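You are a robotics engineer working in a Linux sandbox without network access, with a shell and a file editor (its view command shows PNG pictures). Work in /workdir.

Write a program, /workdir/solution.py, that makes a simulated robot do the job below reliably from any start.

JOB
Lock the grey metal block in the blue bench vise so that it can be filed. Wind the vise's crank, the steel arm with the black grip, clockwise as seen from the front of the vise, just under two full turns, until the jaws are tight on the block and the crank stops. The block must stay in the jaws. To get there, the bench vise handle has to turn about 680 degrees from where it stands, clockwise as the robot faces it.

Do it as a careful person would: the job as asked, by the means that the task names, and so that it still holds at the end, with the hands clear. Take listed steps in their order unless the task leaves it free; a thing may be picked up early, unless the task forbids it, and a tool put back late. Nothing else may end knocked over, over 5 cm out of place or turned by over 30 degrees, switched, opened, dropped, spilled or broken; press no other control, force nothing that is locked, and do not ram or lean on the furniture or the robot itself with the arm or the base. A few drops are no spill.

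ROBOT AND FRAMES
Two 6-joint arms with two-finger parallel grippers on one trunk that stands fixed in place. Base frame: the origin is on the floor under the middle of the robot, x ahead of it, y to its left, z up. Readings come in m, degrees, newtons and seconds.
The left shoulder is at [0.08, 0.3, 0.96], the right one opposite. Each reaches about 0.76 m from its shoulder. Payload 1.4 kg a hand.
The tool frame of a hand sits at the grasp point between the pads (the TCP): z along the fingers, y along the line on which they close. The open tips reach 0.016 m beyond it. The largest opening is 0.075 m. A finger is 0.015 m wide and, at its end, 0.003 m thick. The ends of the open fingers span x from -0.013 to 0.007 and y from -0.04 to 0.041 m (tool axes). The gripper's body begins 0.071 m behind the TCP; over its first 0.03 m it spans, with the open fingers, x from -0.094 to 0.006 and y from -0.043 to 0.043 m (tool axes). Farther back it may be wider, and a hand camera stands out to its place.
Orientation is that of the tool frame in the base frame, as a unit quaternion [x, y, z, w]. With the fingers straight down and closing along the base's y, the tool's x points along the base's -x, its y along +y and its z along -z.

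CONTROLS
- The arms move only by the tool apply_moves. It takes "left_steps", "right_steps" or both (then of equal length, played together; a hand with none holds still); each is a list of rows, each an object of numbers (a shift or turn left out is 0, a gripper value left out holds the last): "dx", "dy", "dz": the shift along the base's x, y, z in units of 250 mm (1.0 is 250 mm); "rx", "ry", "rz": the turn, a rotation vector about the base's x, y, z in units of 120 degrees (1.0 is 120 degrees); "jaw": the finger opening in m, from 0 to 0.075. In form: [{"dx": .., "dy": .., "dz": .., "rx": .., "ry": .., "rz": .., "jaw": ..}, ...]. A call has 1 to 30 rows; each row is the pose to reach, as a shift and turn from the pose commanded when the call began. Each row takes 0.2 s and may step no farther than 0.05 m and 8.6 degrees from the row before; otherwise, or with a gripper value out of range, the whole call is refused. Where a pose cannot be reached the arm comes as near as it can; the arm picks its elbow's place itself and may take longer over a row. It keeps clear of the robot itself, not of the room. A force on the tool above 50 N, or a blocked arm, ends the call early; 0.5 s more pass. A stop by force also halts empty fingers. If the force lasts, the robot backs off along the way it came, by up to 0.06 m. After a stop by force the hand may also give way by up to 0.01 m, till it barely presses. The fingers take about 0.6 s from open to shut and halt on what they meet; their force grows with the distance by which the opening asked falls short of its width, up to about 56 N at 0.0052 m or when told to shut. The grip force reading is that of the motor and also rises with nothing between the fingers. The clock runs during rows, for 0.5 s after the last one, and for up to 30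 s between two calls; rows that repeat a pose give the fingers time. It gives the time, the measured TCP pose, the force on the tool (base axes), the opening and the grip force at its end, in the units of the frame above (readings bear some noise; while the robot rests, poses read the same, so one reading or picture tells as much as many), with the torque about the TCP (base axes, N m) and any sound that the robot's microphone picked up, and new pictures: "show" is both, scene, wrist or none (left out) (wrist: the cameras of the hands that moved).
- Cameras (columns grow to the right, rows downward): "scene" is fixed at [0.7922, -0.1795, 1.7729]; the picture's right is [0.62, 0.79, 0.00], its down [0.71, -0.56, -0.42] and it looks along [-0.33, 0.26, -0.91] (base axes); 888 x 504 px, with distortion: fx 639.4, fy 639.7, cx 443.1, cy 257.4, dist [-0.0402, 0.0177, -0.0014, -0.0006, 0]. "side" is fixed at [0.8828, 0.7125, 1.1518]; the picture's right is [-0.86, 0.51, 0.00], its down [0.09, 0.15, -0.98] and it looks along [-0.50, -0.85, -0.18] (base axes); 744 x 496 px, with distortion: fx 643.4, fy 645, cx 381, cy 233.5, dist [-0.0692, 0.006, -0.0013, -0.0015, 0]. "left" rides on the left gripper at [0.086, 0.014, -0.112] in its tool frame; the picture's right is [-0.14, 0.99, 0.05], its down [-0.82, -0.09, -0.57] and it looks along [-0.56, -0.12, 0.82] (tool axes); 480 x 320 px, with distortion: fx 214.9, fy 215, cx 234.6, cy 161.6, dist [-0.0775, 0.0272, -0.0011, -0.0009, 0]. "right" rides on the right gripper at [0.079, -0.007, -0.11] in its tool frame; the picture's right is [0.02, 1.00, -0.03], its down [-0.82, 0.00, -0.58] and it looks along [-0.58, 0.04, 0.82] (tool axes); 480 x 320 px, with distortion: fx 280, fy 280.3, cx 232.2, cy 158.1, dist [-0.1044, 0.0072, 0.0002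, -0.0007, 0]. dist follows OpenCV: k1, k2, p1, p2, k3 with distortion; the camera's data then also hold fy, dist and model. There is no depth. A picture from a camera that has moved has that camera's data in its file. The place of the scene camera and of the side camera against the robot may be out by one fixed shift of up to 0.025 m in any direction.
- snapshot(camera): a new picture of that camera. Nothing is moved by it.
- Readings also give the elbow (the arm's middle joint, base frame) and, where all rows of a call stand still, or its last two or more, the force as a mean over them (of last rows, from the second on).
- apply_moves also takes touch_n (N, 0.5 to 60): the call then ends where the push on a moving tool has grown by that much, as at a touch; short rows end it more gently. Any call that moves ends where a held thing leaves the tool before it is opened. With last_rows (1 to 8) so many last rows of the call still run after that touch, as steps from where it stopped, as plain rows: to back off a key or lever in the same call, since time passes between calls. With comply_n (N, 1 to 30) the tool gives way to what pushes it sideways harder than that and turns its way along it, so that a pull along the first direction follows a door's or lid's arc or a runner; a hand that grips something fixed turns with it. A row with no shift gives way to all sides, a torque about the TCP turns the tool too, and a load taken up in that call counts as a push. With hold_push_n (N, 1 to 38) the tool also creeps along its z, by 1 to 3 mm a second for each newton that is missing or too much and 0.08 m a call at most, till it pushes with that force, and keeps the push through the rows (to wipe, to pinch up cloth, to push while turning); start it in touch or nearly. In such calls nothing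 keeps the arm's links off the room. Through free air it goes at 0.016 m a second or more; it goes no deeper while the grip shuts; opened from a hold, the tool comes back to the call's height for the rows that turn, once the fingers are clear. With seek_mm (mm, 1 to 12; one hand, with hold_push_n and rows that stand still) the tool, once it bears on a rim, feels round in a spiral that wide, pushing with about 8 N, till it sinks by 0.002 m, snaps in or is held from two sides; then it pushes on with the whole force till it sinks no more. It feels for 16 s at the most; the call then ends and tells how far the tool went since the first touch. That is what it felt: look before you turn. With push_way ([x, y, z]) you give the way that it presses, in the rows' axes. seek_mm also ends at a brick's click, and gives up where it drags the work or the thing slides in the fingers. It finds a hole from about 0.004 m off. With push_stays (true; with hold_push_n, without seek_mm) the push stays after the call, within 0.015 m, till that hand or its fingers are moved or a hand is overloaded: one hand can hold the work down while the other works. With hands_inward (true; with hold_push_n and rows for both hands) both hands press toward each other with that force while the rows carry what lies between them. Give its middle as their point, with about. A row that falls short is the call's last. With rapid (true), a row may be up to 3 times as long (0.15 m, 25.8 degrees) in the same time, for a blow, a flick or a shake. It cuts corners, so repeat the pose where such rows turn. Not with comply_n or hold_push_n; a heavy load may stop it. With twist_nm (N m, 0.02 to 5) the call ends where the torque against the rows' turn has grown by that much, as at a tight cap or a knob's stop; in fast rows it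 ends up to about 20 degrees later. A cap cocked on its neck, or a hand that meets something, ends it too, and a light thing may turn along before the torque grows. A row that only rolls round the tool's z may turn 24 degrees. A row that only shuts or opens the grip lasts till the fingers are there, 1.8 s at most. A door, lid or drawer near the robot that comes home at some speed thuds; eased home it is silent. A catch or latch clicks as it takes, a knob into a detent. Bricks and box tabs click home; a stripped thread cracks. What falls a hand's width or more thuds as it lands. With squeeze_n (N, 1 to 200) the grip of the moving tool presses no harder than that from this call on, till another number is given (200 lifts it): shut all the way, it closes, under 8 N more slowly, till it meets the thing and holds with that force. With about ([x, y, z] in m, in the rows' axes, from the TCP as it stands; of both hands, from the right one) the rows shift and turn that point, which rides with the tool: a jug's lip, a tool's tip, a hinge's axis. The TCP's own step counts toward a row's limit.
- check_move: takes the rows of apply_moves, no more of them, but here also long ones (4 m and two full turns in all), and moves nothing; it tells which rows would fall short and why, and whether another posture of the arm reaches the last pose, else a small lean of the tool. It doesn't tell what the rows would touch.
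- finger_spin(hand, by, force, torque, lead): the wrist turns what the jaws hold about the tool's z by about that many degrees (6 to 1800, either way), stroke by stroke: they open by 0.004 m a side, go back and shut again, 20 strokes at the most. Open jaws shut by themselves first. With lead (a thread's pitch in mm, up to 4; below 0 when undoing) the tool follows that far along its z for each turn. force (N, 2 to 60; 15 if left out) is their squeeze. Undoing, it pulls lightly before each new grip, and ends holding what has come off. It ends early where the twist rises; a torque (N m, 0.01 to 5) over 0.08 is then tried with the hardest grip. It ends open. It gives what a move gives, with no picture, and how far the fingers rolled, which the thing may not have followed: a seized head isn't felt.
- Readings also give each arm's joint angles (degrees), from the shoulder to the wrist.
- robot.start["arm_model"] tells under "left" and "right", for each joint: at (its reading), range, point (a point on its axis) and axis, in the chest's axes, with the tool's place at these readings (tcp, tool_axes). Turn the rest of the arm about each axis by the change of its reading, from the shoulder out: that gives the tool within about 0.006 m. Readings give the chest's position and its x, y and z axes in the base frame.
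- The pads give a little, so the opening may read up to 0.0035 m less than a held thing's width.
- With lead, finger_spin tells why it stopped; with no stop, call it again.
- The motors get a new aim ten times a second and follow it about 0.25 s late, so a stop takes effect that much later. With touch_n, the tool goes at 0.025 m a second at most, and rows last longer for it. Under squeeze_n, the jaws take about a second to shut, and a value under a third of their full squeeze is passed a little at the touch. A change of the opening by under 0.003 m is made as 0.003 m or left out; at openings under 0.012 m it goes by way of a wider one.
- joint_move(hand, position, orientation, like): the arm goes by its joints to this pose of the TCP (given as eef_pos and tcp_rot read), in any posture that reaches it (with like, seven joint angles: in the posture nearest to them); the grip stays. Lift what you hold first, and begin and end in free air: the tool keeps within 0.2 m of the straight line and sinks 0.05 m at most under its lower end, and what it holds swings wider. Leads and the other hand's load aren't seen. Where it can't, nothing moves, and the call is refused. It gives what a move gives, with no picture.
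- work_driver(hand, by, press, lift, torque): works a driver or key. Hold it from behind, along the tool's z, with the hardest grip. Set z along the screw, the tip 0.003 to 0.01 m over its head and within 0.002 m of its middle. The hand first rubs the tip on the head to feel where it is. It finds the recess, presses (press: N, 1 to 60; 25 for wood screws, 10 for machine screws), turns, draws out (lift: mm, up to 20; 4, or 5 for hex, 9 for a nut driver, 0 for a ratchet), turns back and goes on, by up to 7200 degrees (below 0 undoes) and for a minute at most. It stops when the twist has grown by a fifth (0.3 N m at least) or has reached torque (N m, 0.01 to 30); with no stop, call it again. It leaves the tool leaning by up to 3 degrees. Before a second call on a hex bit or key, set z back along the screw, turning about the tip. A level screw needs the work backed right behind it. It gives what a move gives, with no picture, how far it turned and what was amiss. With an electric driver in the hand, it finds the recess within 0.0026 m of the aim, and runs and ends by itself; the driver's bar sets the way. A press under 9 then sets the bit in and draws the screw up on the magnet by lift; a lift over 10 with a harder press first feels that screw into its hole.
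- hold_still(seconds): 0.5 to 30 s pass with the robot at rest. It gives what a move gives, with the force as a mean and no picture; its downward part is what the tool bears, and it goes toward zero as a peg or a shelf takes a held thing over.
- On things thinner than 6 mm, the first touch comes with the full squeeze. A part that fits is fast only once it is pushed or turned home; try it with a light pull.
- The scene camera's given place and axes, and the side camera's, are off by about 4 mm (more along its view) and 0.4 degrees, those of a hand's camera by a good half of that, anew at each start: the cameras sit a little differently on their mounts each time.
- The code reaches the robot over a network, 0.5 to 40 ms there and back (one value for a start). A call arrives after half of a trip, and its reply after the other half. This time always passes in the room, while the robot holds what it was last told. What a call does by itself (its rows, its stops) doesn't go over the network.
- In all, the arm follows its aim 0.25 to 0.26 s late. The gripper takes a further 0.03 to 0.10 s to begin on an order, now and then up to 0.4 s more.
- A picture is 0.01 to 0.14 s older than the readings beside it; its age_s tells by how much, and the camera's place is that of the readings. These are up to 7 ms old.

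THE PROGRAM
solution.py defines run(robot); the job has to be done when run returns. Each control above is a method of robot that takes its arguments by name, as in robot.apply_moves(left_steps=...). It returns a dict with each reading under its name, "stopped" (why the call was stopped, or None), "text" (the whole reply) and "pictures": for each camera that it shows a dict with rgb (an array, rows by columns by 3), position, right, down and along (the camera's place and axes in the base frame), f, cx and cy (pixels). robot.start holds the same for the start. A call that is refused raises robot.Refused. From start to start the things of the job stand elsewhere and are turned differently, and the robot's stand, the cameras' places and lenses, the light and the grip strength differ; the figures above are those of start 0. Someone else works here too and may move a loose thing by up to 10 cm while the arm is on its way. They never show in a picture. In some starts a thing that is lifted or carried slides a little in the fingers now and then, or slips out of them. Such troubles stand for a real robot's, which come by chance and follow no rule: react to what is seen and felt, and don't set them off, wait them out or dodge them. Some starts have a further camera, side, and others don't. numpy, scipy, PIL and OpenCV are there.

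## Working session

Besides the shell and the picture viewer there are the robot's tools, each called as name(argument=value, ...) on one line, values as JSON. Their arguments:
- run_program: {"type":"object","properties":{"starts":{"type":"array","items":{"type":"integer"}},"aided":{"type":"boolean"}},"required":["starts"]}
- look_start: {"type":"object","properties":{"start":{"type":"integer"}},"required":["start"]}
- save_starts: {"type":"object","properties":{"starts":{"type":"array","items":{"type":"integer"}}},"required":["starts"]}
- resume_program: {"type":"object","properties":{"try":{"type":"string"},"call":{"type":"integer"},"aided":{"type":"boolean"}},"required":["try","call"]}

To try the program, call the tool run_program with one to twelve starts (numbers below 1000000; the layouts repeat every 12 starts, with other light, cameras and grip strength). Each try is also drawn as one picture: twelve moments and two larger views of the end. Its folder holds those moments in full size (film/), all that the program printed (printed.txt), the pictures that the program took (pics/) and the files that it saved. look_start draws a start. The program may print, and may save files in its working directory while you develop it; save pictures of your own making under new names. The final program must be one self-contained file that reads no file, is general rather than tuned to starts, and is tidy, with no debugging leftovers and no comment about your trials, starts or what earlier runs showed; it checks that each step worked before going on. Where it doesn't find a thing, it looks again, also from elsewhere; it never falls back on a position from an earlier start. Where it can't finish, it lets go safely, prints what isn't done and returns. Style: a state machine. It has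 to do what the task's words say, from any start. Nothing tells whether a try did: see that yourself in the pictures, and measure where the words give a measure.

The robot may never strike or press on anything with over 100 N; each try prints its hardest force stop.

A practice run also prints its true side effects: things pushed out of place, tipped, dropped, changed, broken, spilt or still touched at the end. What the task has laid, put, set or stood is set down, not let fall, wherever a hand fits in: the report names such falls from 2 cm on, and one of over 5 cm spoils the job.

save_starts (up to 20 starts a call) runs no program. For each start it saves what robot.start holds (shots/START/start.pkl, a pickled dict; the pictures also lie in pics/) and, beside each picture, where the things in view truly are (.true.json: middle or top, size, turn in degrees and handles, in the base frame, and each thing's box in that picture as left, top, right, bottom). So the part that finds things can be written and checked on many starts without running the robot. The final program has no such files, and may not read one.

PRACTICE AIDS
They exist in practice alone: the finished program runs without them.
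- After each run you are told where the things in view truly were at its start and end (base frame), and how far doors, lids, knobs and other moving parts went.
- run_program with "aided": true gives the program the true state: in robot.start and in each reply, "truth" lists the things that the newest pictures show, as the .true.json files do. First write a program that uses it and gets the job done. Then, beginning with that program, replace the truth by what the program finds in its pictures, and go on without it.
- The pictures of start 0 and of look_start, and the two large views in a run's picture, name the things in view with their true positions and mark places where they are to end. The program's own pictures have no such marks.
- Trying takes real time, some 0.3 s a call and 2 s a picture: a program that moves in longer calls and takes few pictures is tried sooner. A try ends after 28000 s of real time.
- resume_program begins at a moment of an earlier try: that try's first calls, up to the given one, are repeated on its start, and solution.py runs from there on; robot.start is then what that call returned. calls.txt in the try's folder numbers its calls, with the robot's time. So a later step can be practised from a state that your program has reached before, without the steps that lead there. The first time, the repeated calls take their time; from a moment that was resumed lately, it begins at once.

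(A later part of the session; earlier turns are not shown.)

View /workdir/m.png

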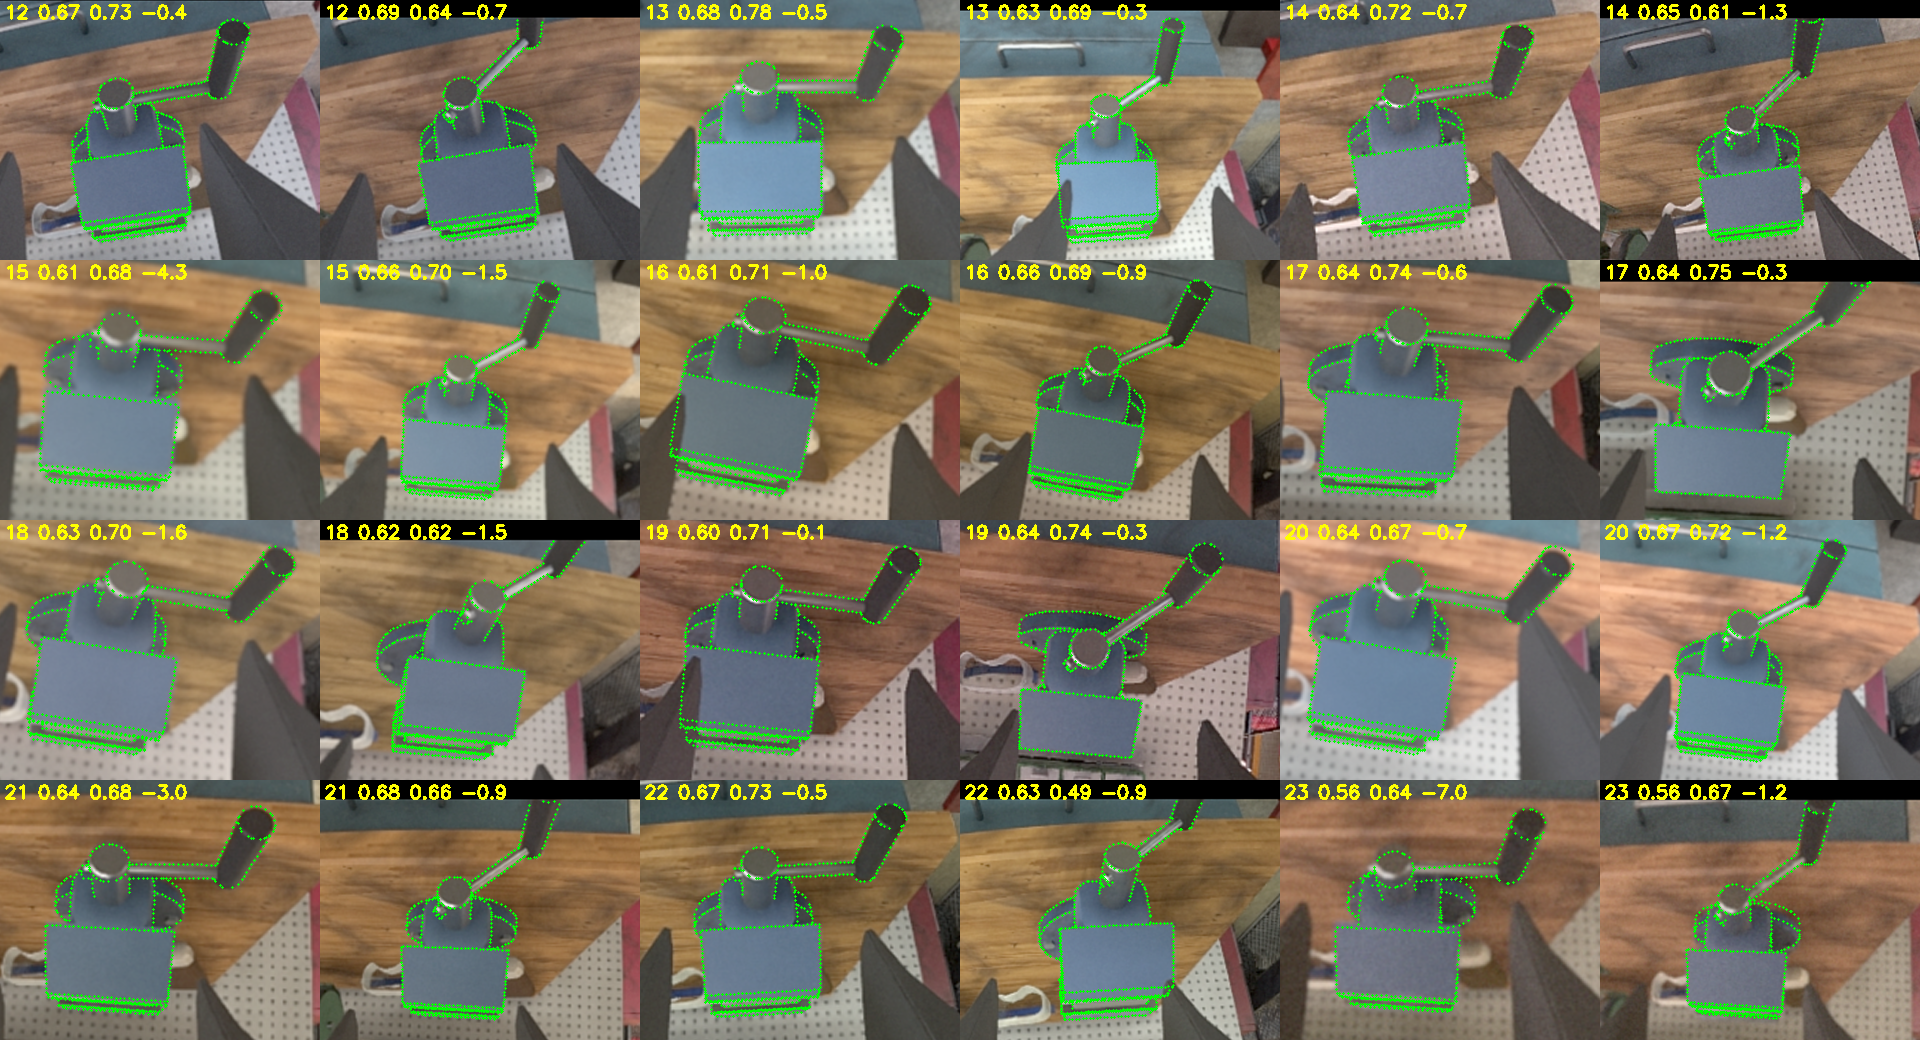

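```bash
cd /workdir && cat dev/vision.py
```

```text
"""Lock the block in the bench vise by winding the crank clockwise until it stops.

The vise is found by matching a solid model of it to the edges in the pictures: roughly with a
fixed camera, then closely with the camera of the working hand. The crank's grip does not spin on
its arm, so the hand holds it end-on and rolls with it, half a turn at a time, and takes it anew
between these strokes. Lengths are in metres, angles in degrees unless a name says otherwise.
"""
import itertools
import re
from enum import Enum, auto
from functools import lru_cache
from typing import NamedTuple

import cv2
import numpy as np
from scipy.ndimage import binary_dilation
from scipy.optimize import least_squares
from scipy.spatial import ConvexHull
from scipy.spatial.transform import Rotation

X, Y, Z = np.eye(3)

# The vise's own frame sits where the screw leaves the front jaw: x along the screw, z up.
CRANK_RADIUS = 0.090
GRIP_MIDDLE = -0.066
JAW_MIDDLE = np.array([0.045, 0.0, 0.07])
BLOCK_HALF_LENGTH = 0.045
SCREW_PITCH = 0.006
GRIP = ("grip",)
CRANK = GRIP + ("bar",)
BLOCK = ("block",)
PAINTED = ("front jaw", "slide", "rear jaw", "body", "foot")
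CASTING = PAINTED + BLOCK + ("hub", "front plate", "rear plate", "anvil")
WORKSPACE = np.array([[0.45, -0.45, 0.85], [0.95, 0.45, 1.20]])


# ------------------------------------------------------------------------------------- geometry

def turn(vector):
    """Rotation matrix of a rotation vector in degrees."""
    return Rotation.from_rotvec(vector, degrees=True).as_matrix()


def turn_between(start, end):
    """Rotation vector in degrees, in base axes, that takes one orientation to another."""
    return Rotation.from_matrix(end @ start.T).as_rotvec(degrees=True)


def unit(vectors):
    return vectors / (np.linalg.norm(vectors, axis=-1, keepdims=True) + 1e-12)


def nearest_angle(angle, reference):
    """The angle, give or take whole turns, that lies nearest to the reference."""
    return reference + (angle - reference + 180.0) % 360.0 - 180.0


def span(reach, step):
    """Evenly spaced values from -reach to reach."""
    return np.linspace(-reach, reach, 2 * int(np.ceil(reach / step)) + 1)


def grid(*values):
    return np.stack(np.meshgrid(*values), axis=-1).reshape(-1, len(values))


# --------------------------------------------------------------------------- model of the vise

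class Solid:
    """A convex solid, given by its corners."""

    def __init__(self, corners):
        hull = ConvexHull(corners)
        face, corner = np.nonzero(hull.neighbors > np.arange(hull.nsimplex)[:, None])
        self.normals, self.offsets = hull.equations[:, :3], hull.equations[:, 3]
        self.sides = face, hull.neighbors[face, corner]
        self.starts = corners[hull.simplices[face, (corner + 1) % 3]]
        self.ends = corners[hull.simplices[face, (corner + 2) % 3]]
        self.sharp = (self.normals[self.sides[0]] * self.normals[self.sides[1]]).sum(1) < 0.6

    def edges(self, eye, spacing_rad):
        """Points and directions along the outline and the creases, evenly spaced as seen."""
        facing = self.normals @ eye + self.offsets > 0
        one, other = facing[self.sides[0]], facing[self.sides[1]]
        shown = (one != other) | (one & other & self.sharp)
        starts, ends = self.starts[shown], self.ends[shown]
        lengths = np.linalg.norm(unit(ends - eye) - unit(starts - eye), axis=1)
        totals = np.cumsum(lengths)
        marks = np.arange(spacing_rad / 2, lengths.sum(), spacing_rad)
        edge = np.searchsorted(totals, marks)
        along = (ends - starts)[edge]
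        share = (totals[edge] - marks) / lengths[edge]
        return starts[edge] + along * share[:, None], unit(along)

    def cover(self, eye, points):
        """The share of the way from each point to the eye at which this solid ends, or zero."""
        near = points @ self.normals.T + self.offsets + 4e-4
        far = self.normals @ eye + self.offsets + 4e-4
        crossing = near / (near - far + 1e-15)
        enters = np.where(near > far, crossing, 0).max(axis=1, initial=0)
        leaves = np.where(near < far, crossing, 1).min(axis=1, initial=1)
        return np.where(enters < leaves, leaves, 0.0)


def prism(profile, half_width):
    """A profile in x and z, drawn out along y."""
    return Solid(np.array([(x, y, z) for x, z in profile for y in (-half_width, half_width)]))


def box(xs, half_width, zs, rounding=0.0):
    corners = grid(xs, (-half_width, half_width), zs)
    if not rounding:
        return Solid(corners)
    octant = unit(np.array([d for d in itertools.product(range(4), repeat=3) if sum(d) == 3]))
    outward = np.sign(corners - corners.mean(axis=0))[:, None]
    return Solid((corners[:, None] + outward * (octant - 1) * rounding).reshape(-1, 3))


def rod(start, end, radius):
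    one, other = np.linalg.svd([end - start])[2][1:]
    around = np.linspace(0, 2 * np.pi, 28, endpoint=False)
    ring = radius * (np.outer(np.cos(around), one) + np.outer(np.sin(around), other))
    return Solid(np.vstack([start + ring, end + ring]))


@lru_cache(maxsize=256)
def crank_parts(angle):
    out = turn(X * angle) @ Y
    end = out * CRANK_RADIUS + X * GRIP_MIDDLE
    return {"grip": rod(end - X * 0.0345, end + X * 0.0345, 0.011),
            "bar": rod(out * -0.021 - X * 0.036, out * CRANK_RADIUS - X * 0.036, 0.005)}


@lru_cache(maxsize=64)
def casting_parts(travel):
    """All but the crank, after the front jaw has closed by `travel` and pushed the block along."""
    rear = 0.118 - travel
    block = max(0.075 - travel, 0.067)
    return {
        "hub": rod(X * -0.0505, X * 0.006, 0.015),
        "front jaw": prism([(0.0075, 0.0305), (0.062, 0.0305), (0.062, 0.0858), (0.0365, 0.0858)],
                           0.0553),
        "front plate": box((0.062, 0.0665), 0.058, (0.058, 0.086)),
        "slide": box((0.004, 0.066), 0.0375, (-0.029, 0.034), rounding=0.015),
        "block": box((block, block + 0.040), BLOCK_HALF_LENGTH, (0.020, 0.080)),
        "rear plate": box((rear, rear + 0.0045), 0.058, (0.058, 0.086)),
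        "rear jaw": prism([(rear + 0.0045, 0.0305), (rear + 0.065, 0.0305),
                           (rear + 0.0305, 0.0858), (rear + 0.0045, 0.0858)], 0.0553),
        "body": box((rear, rear + 0.168), 0.041, (-0.055, 0.031), rounding=0.025),
        "anvil": box((rear + 0.087, rear + 0.155), 0.030, (0.030, 0.0425)),
        "foot": rod(X * (rear + 0.0655) - Z * 0.070, X * (rear + 0.0655) - Z * 0.0495, 0.085),
    }


class Vise(NamedTuple):
    """Where the vise stands and how far it is wound.

    The crank's angle is 0 when it points to the left of someone facing the vise and grows
    clockwise. `match` tells how well a picture bore this place out, from 0 to 1.
    """
    origin: np.ndarray
    axes: np.ndarray
    angle: float = 0.0
    travel: float = 0.0
    match: float = 0.0

    @property
    def crank_axes(self):
        """Columns: along the screw, out along the crank's arm, and the way that the grip goes."""
        return self.axes @ turn(X * self.angle)

    @property
    def grip(self):
        return self.origin + self.crank_axes @ (GRIP_MIDDLE, CRANK_RADIUS, 0.0)

    def wound_to(self, angle):
        advance = (angle - self.angle) / 360.0 * SCREW_PITCH
        return self._replace(origin=self.origin + self.axes[:, 0] * advance, angle=angle,
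                             travel=self.travel + advance)

    def angle_of(self, point):
        """The angle, nearest to the present one, at which the crank points at a point."""
        _, left, up = self.axes.T @ (point - self.origin)
        return nearest_angle(np.degrees(np.arctan2(up, left)), self.angle)


# --------------------------------------------------------------------------------------- vision

def look_up(image, pixels):
    """Image values at arrays of pixel positions; zero outside the picture."""
    rows = pixels.reshape(-1, pixels.shape[-2], 2).astype(np.float32)
    values = [cv2.remap(image, rows[i:i + 30000], None, cv2.INTER_LINEAR)
              for i in range(0, len(rows), 30000)]
    return np.concatenate(values).reshape(pixels.shape[:-1] + image.shape[2:])


def best_apart(candidates, distance, count):
    """The best matching candidates, no two of them nearer to each other than `distance`."""
    kept = []
    for vise in sorted(candidates, key=lambda each: -each.match):
        if all(np.linalg.norm(vise.origin - other.origin) > distance for other in kept):
            kept.append(vise)
        if len(kept) == count:
            break
    return kept


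def best_of(candidates):
    return max(candidates, key=lambda each: each.match, default=None)


class View:
    """One picture, and the matching of the vise's model to its edges."""

    def __init__(self, picture):
        self.picture = picture
        self.eye = np.array(picture["position"], float)
        self.axes = np.column_stack([picture["right"], picture["down"], picture["along"]])
        self.focal = float(picture["f"])
        self.tones = np.sqrt(np.asarray(picture["rgb"], np.float32) + 4)
        self.size = np.array(self.tones.shape[1::-1])
        self.fine, self.coarse = self._gradients(0.9), self._gradients(1.8)
        red, _, blue = cv2.split(cv2.GaussianBlur(self.tones, (0, 0), 1.5))
        self.blueness = np.clip(np.log(blue / red) / 0.3 + 0.4, 0, 1)

    def _gradients(self, blur):
        smooth = cv2.GaussianBlur(self.tones, (0, 0), blur)
        dx = cv2.Sobel(smooth, cv2.CV_32F, 1, 0, scale=blur / 8)
        dy = cv2.Sobel(smooth, cv2.CV_32F, 0, 1, scale=blur / 8)
        return np.dstack([(dx * dx).sum(axis=2), (dx * dy).sum(axis=2), (dy * dy).sum(axis=2)])

    def project(self, points):
        local = (points - self.eye) @ self.axes
        depth = np.maximum(local[..., 2], 1e-3)
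        x, y = local[..., 0] / depth, local[..., 1] / depth
        k1, k2, p1, p2, k3 = self.picture.get("dist", np.zeros(5))
        r2 = np.minimum(x * x + y * y, 2.5)
        gain = 1 + r2 * (k1 + r2 * (k2 + r2 * k3)) + 2 * (p1 * y + p2 * x)
        column = self.focal * (x * gain + p2 * r2) + self.picture["cx"]
        row = self.picture.get("fy", self.focal) * (y * gain + p1 * r2) + self.picture["cy"]
        return np.stack([column, row], axis=-1)

    def outline(self, vise, names, spacing=2.0):
        """Unhidden edge points of the named parts, their normals in the picture, and which of
        them belong to the crank."""
        eye = vise.axes.T @ (self.eye - vise.origin)
        parts = dict(casting_parts(vise.travel))
        if "grip" in names:
            parts.update(crank_parts(vise.angle))
        edges = [parts[name].edges(eye, spacing / self.focal) for name in names]
        points, directions = (np.vstack(column) for column in zip(*edges))
        on_crank = np.repeat([name in CRANK for name in names], [len(each) for each, _ in edges])
        shown = ~np.any([solid.cover(eye, points) for solid in parts.values()], axis=0)
        points = points[shown] @ vise.axes.T + vise.origin
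        ahead = points + 1e-4 * directions[shown] @ vise.axes.T
        normals = unit(self.project(ahead) - self.project(points))[:, ::-1] * (1, -1)
        return points, normals, on_crank[shown]

    @staticmethod
    def _energy(gradients, pixels, normals):
        """Squared change of colour across and along the edges at these pixels."""
        xx, xy, yy = np.moveaxis(look_up(gradients, pixels), -1, 0)
        nx, ny = normals[..., 0], normals[..., 1]
        across = xx * nx * nx + 2 * xy * nx * ny + yy * ny * ny
        return across, xx + yy - across

    def _agreement(self, gradients, pixels, normals):
        across, along = self._energy(gradients, pixels, normals)
        return (across - along) / (across + along + 0.06)

    def rated(self, vise, names):
        """The vise with its match: how well the named parts' edges show in the picture."""
        points, normals, _ = self.outline(vise, names)
        if len(points) < 8:
            return vise._replace(match=0.0)
        pixels = self.project(points)
        inside = np.all((pixels > 0) & (pixels < self.size - 1), axis=1).sum()
        total = self._agreement(self.fine, pixels, normals).sum()
        return vise._replace(match=float(total / max(inside, 0.75 * len(points))))

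    def _paint(self, vise, shifts):
        """For each shift of the vise, how much bluer its paint is seen than what lies around."""
        eye = vise.axes.T @ (self.eye - vise.origin)
        middle, steps = np.array([0.06, 0.0, 0.02]), span(0.24, 0.015)
        spots = middle + grid([0.0], steps, steps) @ np.linalg.svd([middle - eye])[2]
        covers = {name: solid.cover(eye, 2 * spots - eye)
                  for name, solid in casting_parts(vise.travel).items()}
        painted = np.max([covers.pop(name) for name in PAINTED], axis=0)
        blue = painted > np.max(list(covers.values()), axis=0)
        around = binary_dilation(blue.reshape(len(steps), -1), iterations=2).ravel() & ~blue
        if not around.any():
            return np.zeros(len(shifts))
        spots = spots @ vise.axes.T + vise.origin
        on, off = (look_up(self.blueness, self.project(spots[each] + shifts[:, None])).mean(axis=1)
                   for each in (blue, around))
        return on - off

    def scan(self, vise, names, origins, keep=30):
        """The best of many places for the vise, by colour and edges, with its orientation kept."""
        scores = np.zeros(len(origins))
        if PAINTED[0] in names:
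            scores = self._paint(vise, origins - vise.origin)
            likely = np.argsort(-scores)[:300]
            origins, scores = origins[likely], scores[likely]
        points, normals, _ = self.outline(vise, names, spacing=5.0)
        if len(points) < 8:
            return []
        pixels = self.project(points + (origins - vise.origin)[:, None])
        scores += self._agreement(self.coarse, pixels, normals).mean(axis=1)
        return [vise._replace(origin=origins[i], match=scores[i])
                for i in np.argsort(-scores)[:keep]]

    def scan_around(self, vise, names, centre, reach):
        """Scan the places within `reach`, finely across the line of sight to `centre`."""
        distance = np.linalg.norm(centre - self.eye)
        across = span(reach, 2.5 * distance / self.focal)
        shifts = grid(span(reach, 0.045 * distance), across, across)
        return self.scan(vise, names, vise.origin + shifts @ np.linalg.svd([centre - self.eye])[2])

    def _nearest_edges(self, pixels, normals, reach):
        """How far along each normal the nearest clear edge lies, and how much to trust it."""
        steps = span(reach, 0.25)
        probes = pixels[:, None] + normals[:, None] * steps[:, None]
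        across, along = self._energy(self.fine, probes, normals[:, None])
        edge = np.sqrt(np.maximum(across - 2 * along, 0))
        peaks = np.zeros_like(edge)
        peaks[:, 1:-1] = (edge[:, 1:-1] >= edge[:, :-2]) & (edge[:, 1:-1] > edge[:, 2:])
        peaks *= np.minimum(edge, 0.8) * np.exp(-(steps / reach) ** 2)
        mass = (np.abs(steps - steps[peaks.argmax(axis=1), None]) <= 1) * edge ** 4
        offsets = mass @ steps / (mass.sum(axis=1) + 1e-12)
        height = peaks.max(axis=1) ** 2
        return offsets, height / (height + 0.04) / (1 + (2.5 * offsets / reach) ** 2)

    def refine(self, guess, names, slack):
        """Pull the model onto the picture's edges.

        `slack` tells by about how many degrees the guess may be turned about x, y and z.
        """
        stiffness = 3 / np.r_[0.02, 0.02, 0.02, np.radians(slack), 0.1] ** 2
        vise = guess
        for reach in (6, 5, 4, 4, 3, 3, 2, 2):
            points, normals, on_crank = self.outline(vise, names)
            if len(points) < 8:
                break
            pixels = self.project(points)
            offsets, weights = self._nearest_edges(pixels, normals, reach)
            shift = np.column_stack([((self.project(points + 1e-5 * axis) - pixels) * normals).sum(1)
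                                     for axis in (X, Y, Z)]) / 1e-5
            spin = np.cross(points - vise.origin, shift)
            wind = spin @ vise.axes[:, 0] * on_crank * (not on_crank.all())
            slopes = np.column_stack([shift, spin, wind])
            strayed = np.r_[vise.origin - guess.origin,
                            np.radians([*turn_between(guess.axes, vise.axes),
                                        vise.angle - guess.angle])]
            step = np.linalg.solve(slopes.T * weights @ slopes + np.diag(stiffness),
                                   slopes.T * weights @ offsets - stiffness * strayed)
            vise = vise._replace(origin=vise.origin + step[:3],
                                 axes=turn(np.degrees(step[3:6])) @ vise.axes,
                                 angle=vise.angle + np.degrees(step[6]))
        return self.rated(vise, names)

    def _blue_places(self):
        """Points of the workspace that are seen as blue."""
        pixels = np.argwhere(self.blueness[::4, ::4] > 0.55)[:, ::-1] * 4.0
        rays = np.c_[(pixels - (self.picture["cx"], self.picture["cy"])) / self.focal,
                     np.ones(len(pixels))] @ self.axes.T
        places = (self.eye + rays[:, None] * np.geomspace(0.25, 2.0, 44)[:, None]).reshape(-1, 3)
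        return places[np.all((places > WORKSPACE[0]) & (places < WORKSPACE[1]), axis=1)]

    def _scan_jaw_places(self, places, yaws):
        """The best places for the vise, of those that put its front jaw on one of these points."""
        candidates = []
        for yaw in yaws:
            axes = turn(Z * yaw)
            origins = places - axes @ JAW_MIDDLE
            candidates += self.scan(Vise(origins.mean(axis=0), axes), CASTING, origins, keep=5)
        return candidates

    def find_vise(self, tilt=0.5):
        """Search the whole workspace. The camera's axes may be off by about `tilt`."""
        places = self._blue_places()
        cells = np.floor(places / 0.15)
        rough, candidates = [], []
        for cell in np.unique(cells, axis=0):
            rough += self._scan_jaw_places(places[np.all(cells == cell, axis=1)][::3], span(20, 20))
        for vise in best_apart(rough, 0.08, 3):
            near = np.linalg.norm(places - vise.origin - vise.axes @ JAW_MIDDLE, axis=1) < 0.07
            candidates += self._scan_jaw_places(places[near], span(30, 6))
        return best_of(self.refine(vise, CASTING, (tilt, tilt, 6.0))
                       for vise in best_apart(candidates, 0.02, 5))

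    def find_vise_near(self, guess, reach):
        """Match the vise and then its crank, where the camera's own place is a little unsure."""
        sight = unit(guess.origin - self.eye)
        candidates = []
        for roll in (-5.0, 0.0, 5.0):
            rolled = guess._replace(axes=turn(sight * roll) @ guess.axes)
            candidates += best_apart(self.scan_around(rolled, CASTING, guess.origin, reach), 0.01, 2)
        vise = best_of(self.refine(each, CASTING, (5.0,) * 3) for each in candidates)
        if vise is None:
            return None
        cranks = sorted((self.rated(vise._replace(angle=angle), CRANK)
                         for angle in np.arange(-180.0, 180.0, 2.0)), key=lambda each: -each.match)
        return best_of(self.refine(each, CASTING + CRANK, (5.0,) * 3) for each in cranks[:6])

    def find_grip(self, guess, reach):
        """Match the crank's grip alone, from close by."""
        candidates = self.scan_around(guess, GRIP, guess.grip, reach)
        return best_of(self.refine(each, GRIP, (2.0,) * 3)
                       for each in best_apart(candidates, 0.004, 5))

    def block_match(self, vise):
        """How clearly the block's ends show between the jaws, from 0 to 1."""
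        points, normals, _ = self.outline(vise, BLOCK)
        ends = np.isclose(np.abs((points - vise.origin) @ vise.axes[:, 1]), BLOCK_HALF_LENGTH)
        if not ends.any():
            return 0.0
        return self._nearest_edges(self.project(points[ends]), normals[ends], 5)[1].mean()
```

```bash
cd /workdir && cat dev/motion.py; cat dev/debug.py; cat dev/mk.sh
```

```text
# ----------------------------------------------------------------------------------------- arms

OPEN, SHUT = 0.075, 0.0
END_ON = np.column_stack([-Z, Y, X])  # tool axes in the vise's frame, wrist not rolled
ROW_KEYS = ("dx", "dy", "dz", "rx", "ry", "rz", "jaw")
JOINT_STIFFNESS = np.array([80.0, 80.0, 80.0, 10.0, 10.0, 10.0])  # N m for each radian
JOINT_ROOM = np.array([3.0, 3.0, 10.0, 2.0, 10.0, 3.0])           # kept to the joints' limits


class Pose(NamedTuple):
    position: np.ndarray
    axes: np.ndarray

    def shifted(self, shift):
        return Pose(self.position + shift, self.axes)


def line(start, end, step):
    """Poses on the straight way from one pose to another, one for each row of a move."""
    shift, rotation = end.position - start.position, turn_between(start.axes, end.axes)
    count = int(max(np.linalg.norm(shift) / step, np.linalg.norm(rotation) / 8.0)) + 1
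    return [Pose(start.position + shift * share, turn(rotation * share) @ start.axes)
            for share in np.arange(1, count + 1) / count]


def polyline(poses, step):
    return [pose for ends in zip(poses, poses[1:]) for pose in line(*ends, step)]


def holding_pose(vise, roll, back=0.0):
    """The hand end-on around the grip, with the grip on the middle of the pads' width."""
    axes = vise.axes @ turn(X * roll) @ END_ON
    return Pose(vise.grip + axes @ (0.004, 0.0, -0.002 - back), axes)


class Linkage:
    """How an arm's joints place its tool, by the robot's own model of that arm."""

    def __init__(self, start, hand):
        model = start["arm_model"][hand]
        chest, chest_axes = np.array(start["chest position"]), np.array(start["chest axes"])
        self.moving = np.any(model["axis"], axis=1)
        self.rest, self.limits, points, axes = (np.array(model[key])[self.moving]
                                                for key in ("at", "range", "point", "axis"))
        self.points, self.axes = chest + points @ chest_axes, unit(axes @ chest_axes)
        self.tool = Pose(chest + model["tcp"] @ chest_axes,
                         Rotation.from_matrix((model["tool_axes"] @ chest_axes).T).as_matrix())

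    def place(self, joints):
        """The tool's pose, and its shift and turn (rows) for a radian of each joint (columns)."""
        rotation, shift, pivots, hinges = np.eye(3), np.zeros(3), [], []
        turns = turn(self.axes * (joints - self.rest)[:, None])
        for point, axis, change in zip(self.points, self.axes, turns):
            pivots.append(rotation @ point + shift)
            hinges.append(rotation @ axis)
            rotation = rotation @ change
            shift = pivots[-1] - rotation @ point
        tcp = rotation @ self.tool.position + shift
        slopes = np.hstack([np.cross(hinges, tcp - np.array(pivots)), hinges]).T
        return Pose(tcp, rotation @ self.tool.axes), slopes

    def solve(self, poses, joints):
        """For each pose in turn, the joint angles that come nearest to it, and what is missing.

        Where a joint is at its limit, the tool leans rather than missing its place.
        """
        weights = np.repeat([1.0, 0.05], 3)
        low, high = self.limits[:, 0] + JOINT_ROOM, self.limits[:, 1] - JOINT_ROOM

        def miss(angles, wanted):
            pose, _ = self.place(angles)
            return weights * np.r_[pose.position - wanted.position,
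                                   np.radians(turn_between(wanted.axes, pose.axes))]

        def slopes(angles, _):
            return np.radians(weights[:, None] * self.place(angles)[1])

        for wanted in poses:
            found = least_squares(miss, np.clip(joints, low, high), slopes, (low, high),
                                  method="dogbox", max_nfev=30, gtol=1e-10, args=(wanted,))
            joints = found.x
            yield joints, np.linalg.norm(found.fun)


class Arm:
    """One arm: its latest readings, and the pose last commanded, from which rows are counted."""

    def __init__(self, robot, hand):
        self.robot, self.hand = robot, hand
        self.outward = Y if hand == "left" else -Y
        self.linkage = Linkage(robot.start, hand)
        self.readings = robot.start
        self.aim = self.home = self.pose

    def _reading(self, name):
        return np.array(self.readings[f"{self.hand}_{name}"], float)

    @property
    def pose(self):
        return Pose(self._reading("eef_pos"),
                    Rotation.from_quat(self._reading("tcp_rot")).as_matrix())

    @property
    def joints(self):
        return self._reading("joint angles")[self.linkage.moving]

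    @property
    def force(self):
        return self._reading("contact_force")

    @property
    def opening(self):
        return float(self._reading("opening"))

    def shortfall(self, poses):
        """By how much the arm misses the hardest of these poses."""
        return max(missing for _, missing in self.linkage.solve(poses, self.joints))

    def pressing(self, pose, force):
        """The pose to command for the soft joints to press with a force while at `pose`."""
        (joints, _), = self.linkage.solve([pose], self.joints)
        torques = force @ self.linkage.place(joints)[1][:3]
        return self.linkage.place(joints + np.degrees(torques / JOINT_STIFFNESS))[0]

    def _play(self, poses, jaw):
        """Command the poses, a row each; False if the robot ended the move early."""
        for first in range(0, len(poses), 30):
            batch = poses[first:first + 30]
            rows = [dict(zip(ROW_KEYS, np.r_[(pose.position - self.aim.position) / 0.25,
                                             turn_between(self.aim.axes, pose.axes) / 120.0,
                                             jaw].tolist())) for pose in batch]
            self.readings = self.robot.apply_moves(**{f"{self.hand}_steps": rows})
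            short = re.search(r"out of reach\D*(\d+)", self.readings["text"])
            if self.readings["stopped"] or short:
                print(f"The {self.hand} arm halted: {self.readings['stopped'] or 'out of reach'}.")
                self.aim = self.pose if self.readings["stopped"] else batch[int(short[1]) - 1]
                return False
            self.aim = batch[-1]
        return True

    def follow(self, poses, jaw=OPEN, step=0.02):
        """Move through the poses, as near to them as the joints allow."""
        way = self.linkage.solve(polyline([self.aim, *poses], step), self.joints)
        reachable = [self.linkage.place(joints)[0] for joints, _ in way]
        return self._play(polyline([self.aim, *reachable], 2 * step), jaw)

    def set_jaw(self, jaw):
        self._play([self.aim] * 3, jaw)

    def anchor(self):
        """Command the present aim outright, so that no error adds up in it. In free air only."""
        self.readings = self.robot.joint_move(
            hand=self.hand, position=self.aim.position.tolist(),
            orientation=Rotation.from_matrix(self.aim.axes).as_quat().tolist(),
            like=self._reading("joint angles").tolist())
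        if self.readings["stopped"]:
            self.aim = self.pose

    def settle(self, pose):
        """Go to a pose with open fingers, aiming past it by what the soft joints fall short."""
        aim = pose
        for _ in range(4):
            if not self.follow([aim], step=0.01):
                return False
            miss = pose.position - self.pose.position
            if np.linalg.norm(miss) < 0.003 or np.linalg.norm(miss) > 0.03:
                break
            aim = pose.shifted(np.clip(aim.position + miss - pose.position, -0.012, 0.012))
        return np.linalg.norm(miss) < 0.015


# -------------------------------------------------------------------------------- state machine

EXPECTED_TURN = 680.0
TURN_TOLERANCE = 60.0
HALF_TURN = 180.0
LONG_STRIDE, SHORT_STRIDE = 30.0, 15.0  # how far one move aims ahead of the crank
TIGHT_FORCE = 18.0                      # newtons on the grip, along its way
MOST_DRAG, MOST_FORCE = 22.0, 28.0
FORCE_STEP = 4.0
STAND_OFF = 0.07
GRIP_WIDTHS = (0.016, 0.036)
GOOD_MATCH = 0.45
MOST_SETBACKS = 6

# Place in the vise's frame and downward pitch of the hand, for its camera to see the whole vise.
VIEWPOINTS = (((-0.18, 0.0, 0.13), 58.0), ((-0.20, 0.0, 0.07), 38.0), ((-0.14, 0.0, 0.15), 68.0))
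# The same in the base frame, y counted outward, for when the fixed cameras do not show the vise.
LOOKOUTS = (((0.38, 0.12, 1.14), 68.0), ((0.36, 0.0, 1.08), 58.0))


class State(Enum):
    SURVEY = auto()     # find the vise with the fixed cameras
    SEARCH = auto()     # failing that, look for it with the hands' cameras
    PREPARE = auto()    # choose the hand, take the other one out of the way
    INSPECT = auto()    # measure vise and crank with the hand's camera
    APPROACH = auto()   # bring the open hand in front of the grip
    GRASP = auto()      # line the fingers up with the grip and shut them
    WIND = auto()       # turn the crank by one stride
    REGRIP = auto()     # open, and roll the wrist back for the next stroke
    TIGHTEN = auto()    # press on a crank that has stopped
    LET_GO = auto()     # ease off, open and draw back
    VERIFY = auto()     # see that the crank has stayed at its stop
    RECOVER = auto()    # after a setback: let go, and look anew
    GIVE_UP = auto()
    FINISH = auto()     # clear the hands, look at the block, report
    DONE = auto()


class Job:
    def __init__(self, robot):
        self.robot = robot
        self.arms = [Arm(robot, "right"), Arm(robot, "left")]
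        self.overview = None      # the fixed camera that found the vise, and what it saw
        self.vise = None          # the vise, level, at its place by the working arm's readings
        self.lean = np.eye(3)     # takes the hand's true orientation to the one that is read
        self.first_angle = None
        self.aimed_angle = 0.0
        self.roll_offset = 0.0    # the crank's angle at which the wrist is not rolled
        self.effort = 0.0         # the force asked of the arm along the grip's way
        self.at_crank = False
        self.touched = False      # whether the crank has been held since its angle was seen
        self.tight = False
        self.setbacks = 0
        self.trouble = None

    def run(self):
        state = State.SURVEY
        while state is not State.DONE:
            try:
                state = getattr(self, state.name.lower())()
            except self.robot.Refused as refusal:
                if state in (State.GIVE_UP, State.FINISH):
                    print(f"Not done: the hand could not be taken clear ({refusal}).")
                    return
                state = self.setback(f"a move was refused ({refusal})")

    # -- helpers

    @property
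    def turned(self):
        return 0.0 if self.first_angle is None else self.vise.angle - self.first_angle

    def setback(self, trouble):
        self.trouble = trouble
        self.setbacks += 1
        print(f"Setback: {trouble}.")
        return State.RECOVER if self.setbacks < MOST_SETBACKS else State.GIVE_UP

    def view(self, camera):
        return View(self.robot.snapshot(camera=camera)["pictures"][camera])

    def hand_pose(self, angle, roll=None, back=0.0, effort=0.0):
        """The pose to command for the crank at this angle, pressing it onward with `effort`."""
        vise = self.vise.wound_to(angle)
        pose = holding_pose(vise, angle - self.roll_offset if roll is None else roll, back)
        pose = Pose(pose.position, self.lean @ pose.axes)
        return self.arm.pressing(pose, effort * vise.crank_axes[:, 2]) if effort else pose

    def viewpoint(self, number=0):
        place, pitch = VIEWPOINTS[number % len(VIEWPOINTS)]
        return Pose(self.vise.origin + self.vise.axes @ place,
                    self.vise.axes @ turn(Y * pitch) @ END_ON)

    def as_seen(self):
        """The vise where the hand's camera should show it."""
        tcp = self.arm.pose.position
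        return self.vise._replace(origin=tcp + self.lean @ (self.vise.origin - tcp),
                                  axes=self.lean @ self.vise.axes)

    def as_read(self, point):
        """A point seen by the hand's camera, rid of the error in the hand's orientation."""
        tcp = self.arm.pose.position
        return tcp + self.lean.T @ (point - tcp)

    def adopt(self, seen):
        """Take a first sighting of the vise, if it is a good one."""
        if seen is None or seen.match < GOOD_MATCH:
            return False
        self.vise = Vise(seen.origin, turn(Z * turn_between(np.eye(3), seen.axes)))
        return True

    def measure_vise(self):
        """Look at vise and crank from one viewpoint after another until both are seen."""
        for number in range(self.setbacks, self.setbacks + len(VIEWPOINTS)):
            if not self.arm.follow([self.viewpoint(number)]):
                continue
            self.arm.anchor()
            view = self.view(self.arm.hand)
            seen = view.find_vise_near(self.as_seen(), reach=0.06)
            if seen and min(seen.match, view.rated(seen, CRANK).match) >= GOOD_MATCH:
                self.lean = seen.axes @ self.vise.axes.T
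                self.vise = self.vise.wound_to(nearest_angle(seen.angle, self.vise.angle))
                self.vise = self.vise._replace(origin=self.as_read(seen.origin))
                self.touched = False
                return True
        return False

    def measure_grip(self, reach):
        """Correct the crank's place by a look at its grip between the open fingers."""
        seen = self.view(self.arm.hand).find_grip(self.as_seen(), reach)
        if seen is None or seen.match < GOOD_MATCH:
            return False
        grip = self.as_read(seen.grip)
        vise = self.vise.wound_to(self.vise.angle_of(grip)) if self.touched else self.vise
        self.vise = vise._replace(origin=vise.origin + grip - vise.grip)
        return True

    def feel_crank(self):
        """Take the crank's angle from the hand that holds it; False if it does not hold it."""
        tcp = self.arm.pose.position
        vise = self.vise.wound_to(self.vise.angle_of(tcp))
        held = (GRIP_WIDTHS[0] < self.arm.opening < GRIP_WIDTHS[1]
                and np.linalg.norm(tcp - vise.grip) < 0.035)
        if held:
            self.vise = vise
        return held

    def wrist_roll(self):
        return turn_between(END_ON, (self.lean @ self.vise.axes).T @ self.arm.pose.axes)[0]

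    def plan_stroke(self):
        """Strokes run from one level position of the crank to the next, a pad pushing the grip."""
        self.roll_offset = HALF_TURN * (np.floor((self.vise.angle + 20.0) / HALF_TURN) + 0.5)

    def press(self, effort):
        """Lean on the crank where it stands, in the way of winding."""
        self.aimed_angle = self.vise.angle + 3.0
        pose = self.hand_pose(self.aimed_angle, self.wrist_roll() + 3.0, effort=effort)
        return self.arm.follow([pose], SHUT, step=0.012)

    def open_hand(self):
        """Open while still leaning a little onward, so that the crank never goes back."""
        if self.feel_crank():
            self.press(0.0)
            self.feel_crank()
        self.arm.set_jaw(OPEN)
        return self.arm.opening > OPEN - 0.01

    def draw_back(self):
        """Let go of the crank and back the hand off along the screw."""
        if self.at_crank and self.open_hand():
            away = self.arm.aim.shifted(-STAND_OFF * self.vise.axes[:, 0])
            self.at_crank = not self.arm.follow([away], step=0.012)
        return not self.at_crank

    # -- states

    def survey(self):
        for camera in ("scene", "side"):
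            if camera in self.robot.start["pictures"]:
                seen = View(self.robot.start["pictures"][camera]).find_vise()
                if self.adopt(seen):
                    self.overview = camera, seen
                    return State.PREPARE
        return State.SEARCH

    def search(self):
        for arm in self.arms:
            for (x, out, z), pitch in LOOKOUTS:
                arm.follow([Pose(X * x + arm.outward * out + Z * z, turn(Y * pitch) @ END_ON)])
                if self.adopt(self.view(arm.hand).find_vise(tilt=4.0)):
                    break
            arm.follow([arm.home])
            if self.vise is not None:
                return State.PREPARE
        self.trouble = "no camera shows the vise"
        return State.GIVE_UP

    def prepare(self):
        poses = [holding_pose(self.vise._replace(angle=middle + roll), roll)
                 for middle, rolls in ((90.0, span(90.0, 22.5)), (270.0, -span(90.0, 22.5)))
                 for roll in rolls]
        wrist = self.vise.origin - 0.3 * self.vise.axes[:, 0]
        idle, self.arm = sorted(self.arms, key=lambda arm: arm.outward @ wrist)
        if self.arm.shortfall(poses) > 0.015:
            self.trouble = "the crank is out of reach"
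            return State.GIVE_UP
        idle.follow([idle.home.shifted(0.10 * idle.outward - 0.05 * X + 0.03 * Z)])
        return State.INSPECT

    def inspect(self):
        if not self.measure_vise():
            return self.setback("the hand's camera does not show the vise with its crank")
        if self.first_angle is None:
            self.first_angle = self.vise.angle
            self.vise = self.vise._replace(travel=0.0)
        return State.APPROACH

    def approach(self):
        self.plan_stroke()
        if not self.arm.follow([self.hand_pose(self.vise.angle, back=STAND_OFF)]):
            return self.setback("the hand was stopped on its way to the crank")
        if not self.measure_grip(reach=0.03):
            return self.setback("the grip is not seen in front of the hand")
        return State.GRASP

    def grasp(self):
        self.at_crank = True
        for _ in range(4):
            if not (self.arm.settle(self.hand_pose(self.vise.angle))
                    and self.measure_grip(reach=0.02)):
                return self.setback("the fingers did not get around the grip")
            miss = self.hand_pose(self.vise.angle).position - self.arm.pose.position
            if np.all(np.abs(miss @ self.arm.pose.axes) < (0.004, 0.008, 0.006)):
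                break
        else:
            return self.setback("the pads did not line up with the grip")
        self.touched = True
        self.arm.set_jaw(SHUT)
        if not self.feel_crank():
            return self.setback("the fingers did not shut on the grip")
        self.aimed_angle = self.vise.angle
        return State.WIND

    def wind(self):
        before, stroke_end = self.vise.angle, self.roll_offset + HALF_TURN / 2
        if before > stroke_end - 7.0:
            return State.REGRIP
        if self.turned > EXPECTED_TURN + HALF_TURN:
            self.trouble = "the crank does not come to a stop"
            return State.GIVE_UP
        near_stop = self.turned > EXPECTED_TURN - 1.5 * LONG_STRIDE
        goal = min(before + (SHORT_STRIDE if near_stop else LONG_STRIDE), stroke_end + 6.0)
        angles = np.linspace(self.aimed_angle, goal, int(abs(goal - self.aimed_angle) / 6.0) + 2)
        arc = [self.hand_pose(angle, effort=self.effort) for angle in angles[1:]]
        if not self.arm.follow(arc, SHUT, step=0.015):
            return self.setback("the arm was stopped while winding")
        if not self.feel_crank():
            return self.setback("the grip has left the fingers")
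        self.aimed_angle = goal
        if self.vise.angle < before + 3.0:
            return State.TIGHTEN
        lag = goal - self.vise.angle
        self.effort = np.clip(self.effort + 0.2 * (lag - 8.0), 0.0, MOST_DRAG)
        return State.WIND

    def regrip(self):
        if not self.open_hand():
            return self.setback("the fingers did not open")
        rolled = self.wrist_roll()
        self.plan_stroke()
        rolls = np.linspace(rolled, self.vise.angle - self.roll_offset, 26)
        backs = 0.012 * np.sin(np.linspace(0.0, np.pi, len(rolls)))  # a finger passes the bar
        if not self.arm.follow([self.hand_pose(self.vise.angle, roll, back)
                                for roll, back in zip(rolls, backs)]):
            return self.setback("the wrist was stopped while rolling back")
        return State.GRASP

    def tighten(self):
        stopped_at = self.vise.angle
        early = self.turned < EXPECTED_TURN - TURN_TOLERANCE
        enough = MOST_FORCE if early else self.effort + TIGHT_FORCE
        effort, resistance = self.effort + FORCE_STEP, 0.0
        while effort < MOST_FORCE and (effort < enough or resistance < TIGHT_FORCE):
            effort += FORCE_STEP
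            if not (self.press(effort) and self.feel_crank()):
                return self.setback("the hand lost its hold while tightening")
            if self.vise.angle > stopped_at + SHORT_STRIDE:
                self.effort = min(effort - FORCE_STEP, MOST_DRAG)
                return State.WIND
            resistance = -self.arm.force @ self.vise.crank_axes[:, 2]
        return self.setback("the crank stops too early") if early else State.LET_GO

    def let_go(self):
        return State.VERIFY if self.draw_back() else self.setback("the hand did not come free")

    def verify(self):
        stop = self.vise.angle
        if not self.measure_vise():
            return self.setback("the crank could not be seen after tightening")
        if self.vise.angle < stop - SHORT_STRIDE:
            return self.setback("the crank has gone back from its stop")
        self.tight = True
        return State.FINISH

    def recover(self):
        self.effort = 0.0
        return State.INSPECT if self.draw_back() else self.setback("the hand did not come free")

    def give_up(self):
        self.draw_back()
        return State.FINISH

    def finish(self):
        if not self.at_crank:
            if self.first_angle is not None:
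                self.arm.follow([self.viewpoint()])
            self.arm.follow([self.arm.home])
        if not self.tight:
            print(f"Not done: the vise is not known to be tight, as {self.trouble}. "
                  f"The crank has been turned by {self.turned:.0f} degrees.")
        else:
            self.view("scene")
            print(f"Done: the crank stopped after {self.turned:.0f} degrees.")
        return State.DONE


def run(robot):
    Job(robot).run()


import pickle as _pk
np.set_printoptions(suppress=True,precision=1,linewidth=220)
_LOG=[];_OUT=[]
_print=print
def _p(*a): _OUT.append(' '.join(map(str,a)))
def print(*a): _p(*a);_print(*a)
def _wrapview(name):
    f=getattr(View,name)
    def g(self,*a,**k):
        r=f(self,*a,**k)
        _LOG.append(dict(kind=name,pic=self.picture,guess=tuple(a[0]) if a and isinstance(a[0],Vise) else None,res=r and tuple(r),tcp=tuple(_J.arm.pose),truth=_R.truth,hand=_J.arm.hand))
        if r is None: _p('   ',name,None)
        elif a and isinstance(a[0],Vise):
            p=_J.arm.pose
            _p('   ',name,'match %.2f crank %.2f'%(r.match,self.rated(r,CRANK).match),'dgrip',(r.grip-a[0].grip)*1000,'drot',turn_between(a[0].axes,r.axes),'ang %.1f'%r.angle,'in tool',(r.grip-p.position)@p.axes*1000)
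        else: _p('   ',name,r.origin*1000,'%.2f'%r.match)
        return r
    setattr(View,name,g)
for _n in('find_vise','find_vise_near','find_grip'):_wrapview(_n)
class _Spy:
    def __init__(s,r): s.r=r;s.start=r.start;s.Refused=r.Refused;s.truth=r.start.get('truth');s.t=0
    def __getattr__(s,n):
        def f(**k):
            r=getattr(s.r,n)(**k);s.truth=r.get('truth',s.truth);s.t=r.get('t',s.t)
            x=[x for x in r['text'].split('\n') if not x.startswith(('left_','right_','left joints','right joints','chest','t:','taken','stops so'))]
            if x:print('    !!',n,x)
            if n=='snapshot' and k['camera'] in('scene','side'):_LOG.append(dict(kind='fixed',picture=r['pictures'][k['camera']],truth=s.truth))
            return r
        return f
def _wrapstate(name):
    f=getattr(Job,name)
    def g(self,*args):
        n=f(self,*args)
        now=[round(t['now']+180,1) for t in (_R.truth or []) if t['name']=='bench vise handle']
        if self.vise is not None:
            B=self.vise.crank_axes;a=self.arm
            _LOG.append(dict(kind='state',name=name,now=now,ang=self.vise.angle,B=B,aim=tuple(a.aim),pose=tuple(a.pose),F=a.force,T=a._reading('torque'),q=a.joints,hand=a.hand,op=a.opening))
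            _p('%5.1f %-9s %s ang %.1f'%(_R.t,name+''.join('%.0f'%x for x in args),a.hand[0],self.vise.angle),now,'err',(a.pose.position-a.aim.position)@B*1000,'rot',turn_between(a.aim.axes,a.pose.axes)@B,'F',a.force@B,'op %.1f eff %.1f'%(a.opening*1000,self.effort),'tilt',np.degrees(np.cross(self.lean@self.vise.axes[:,0],a.pose.axes[:,2]))@B[:,1:],'O',self.vise.origin*1000 if name not in('wind','press') else a._reading('joint angles')[3:])
        return n
    setattr(Job,name,g)
for _s in State:
    if _s.name not in('DONE',):_wrapstate(_s.name.lower())
_wrapstate('press');_wrapstate('open_hand')
def _main(): _J.run()
def run(robot):
    global _J,_R
    _R=_Spy(robot);_J=Job(_R)
    _LOG.append(dict(kind='start',start={k:v for k,v in robot.start.items() if k!='pictures'}))
    try:_main()
    finally:_pk.dump(_LOG,open('log.pkl','wb'));open('log.txt','w').write('\n'.join(_OUT)+'\n')
cd /workdir/dev; cat vision.py motion.py > sol.py; cat sol.py debug.py "$@" > ../solution.py
```

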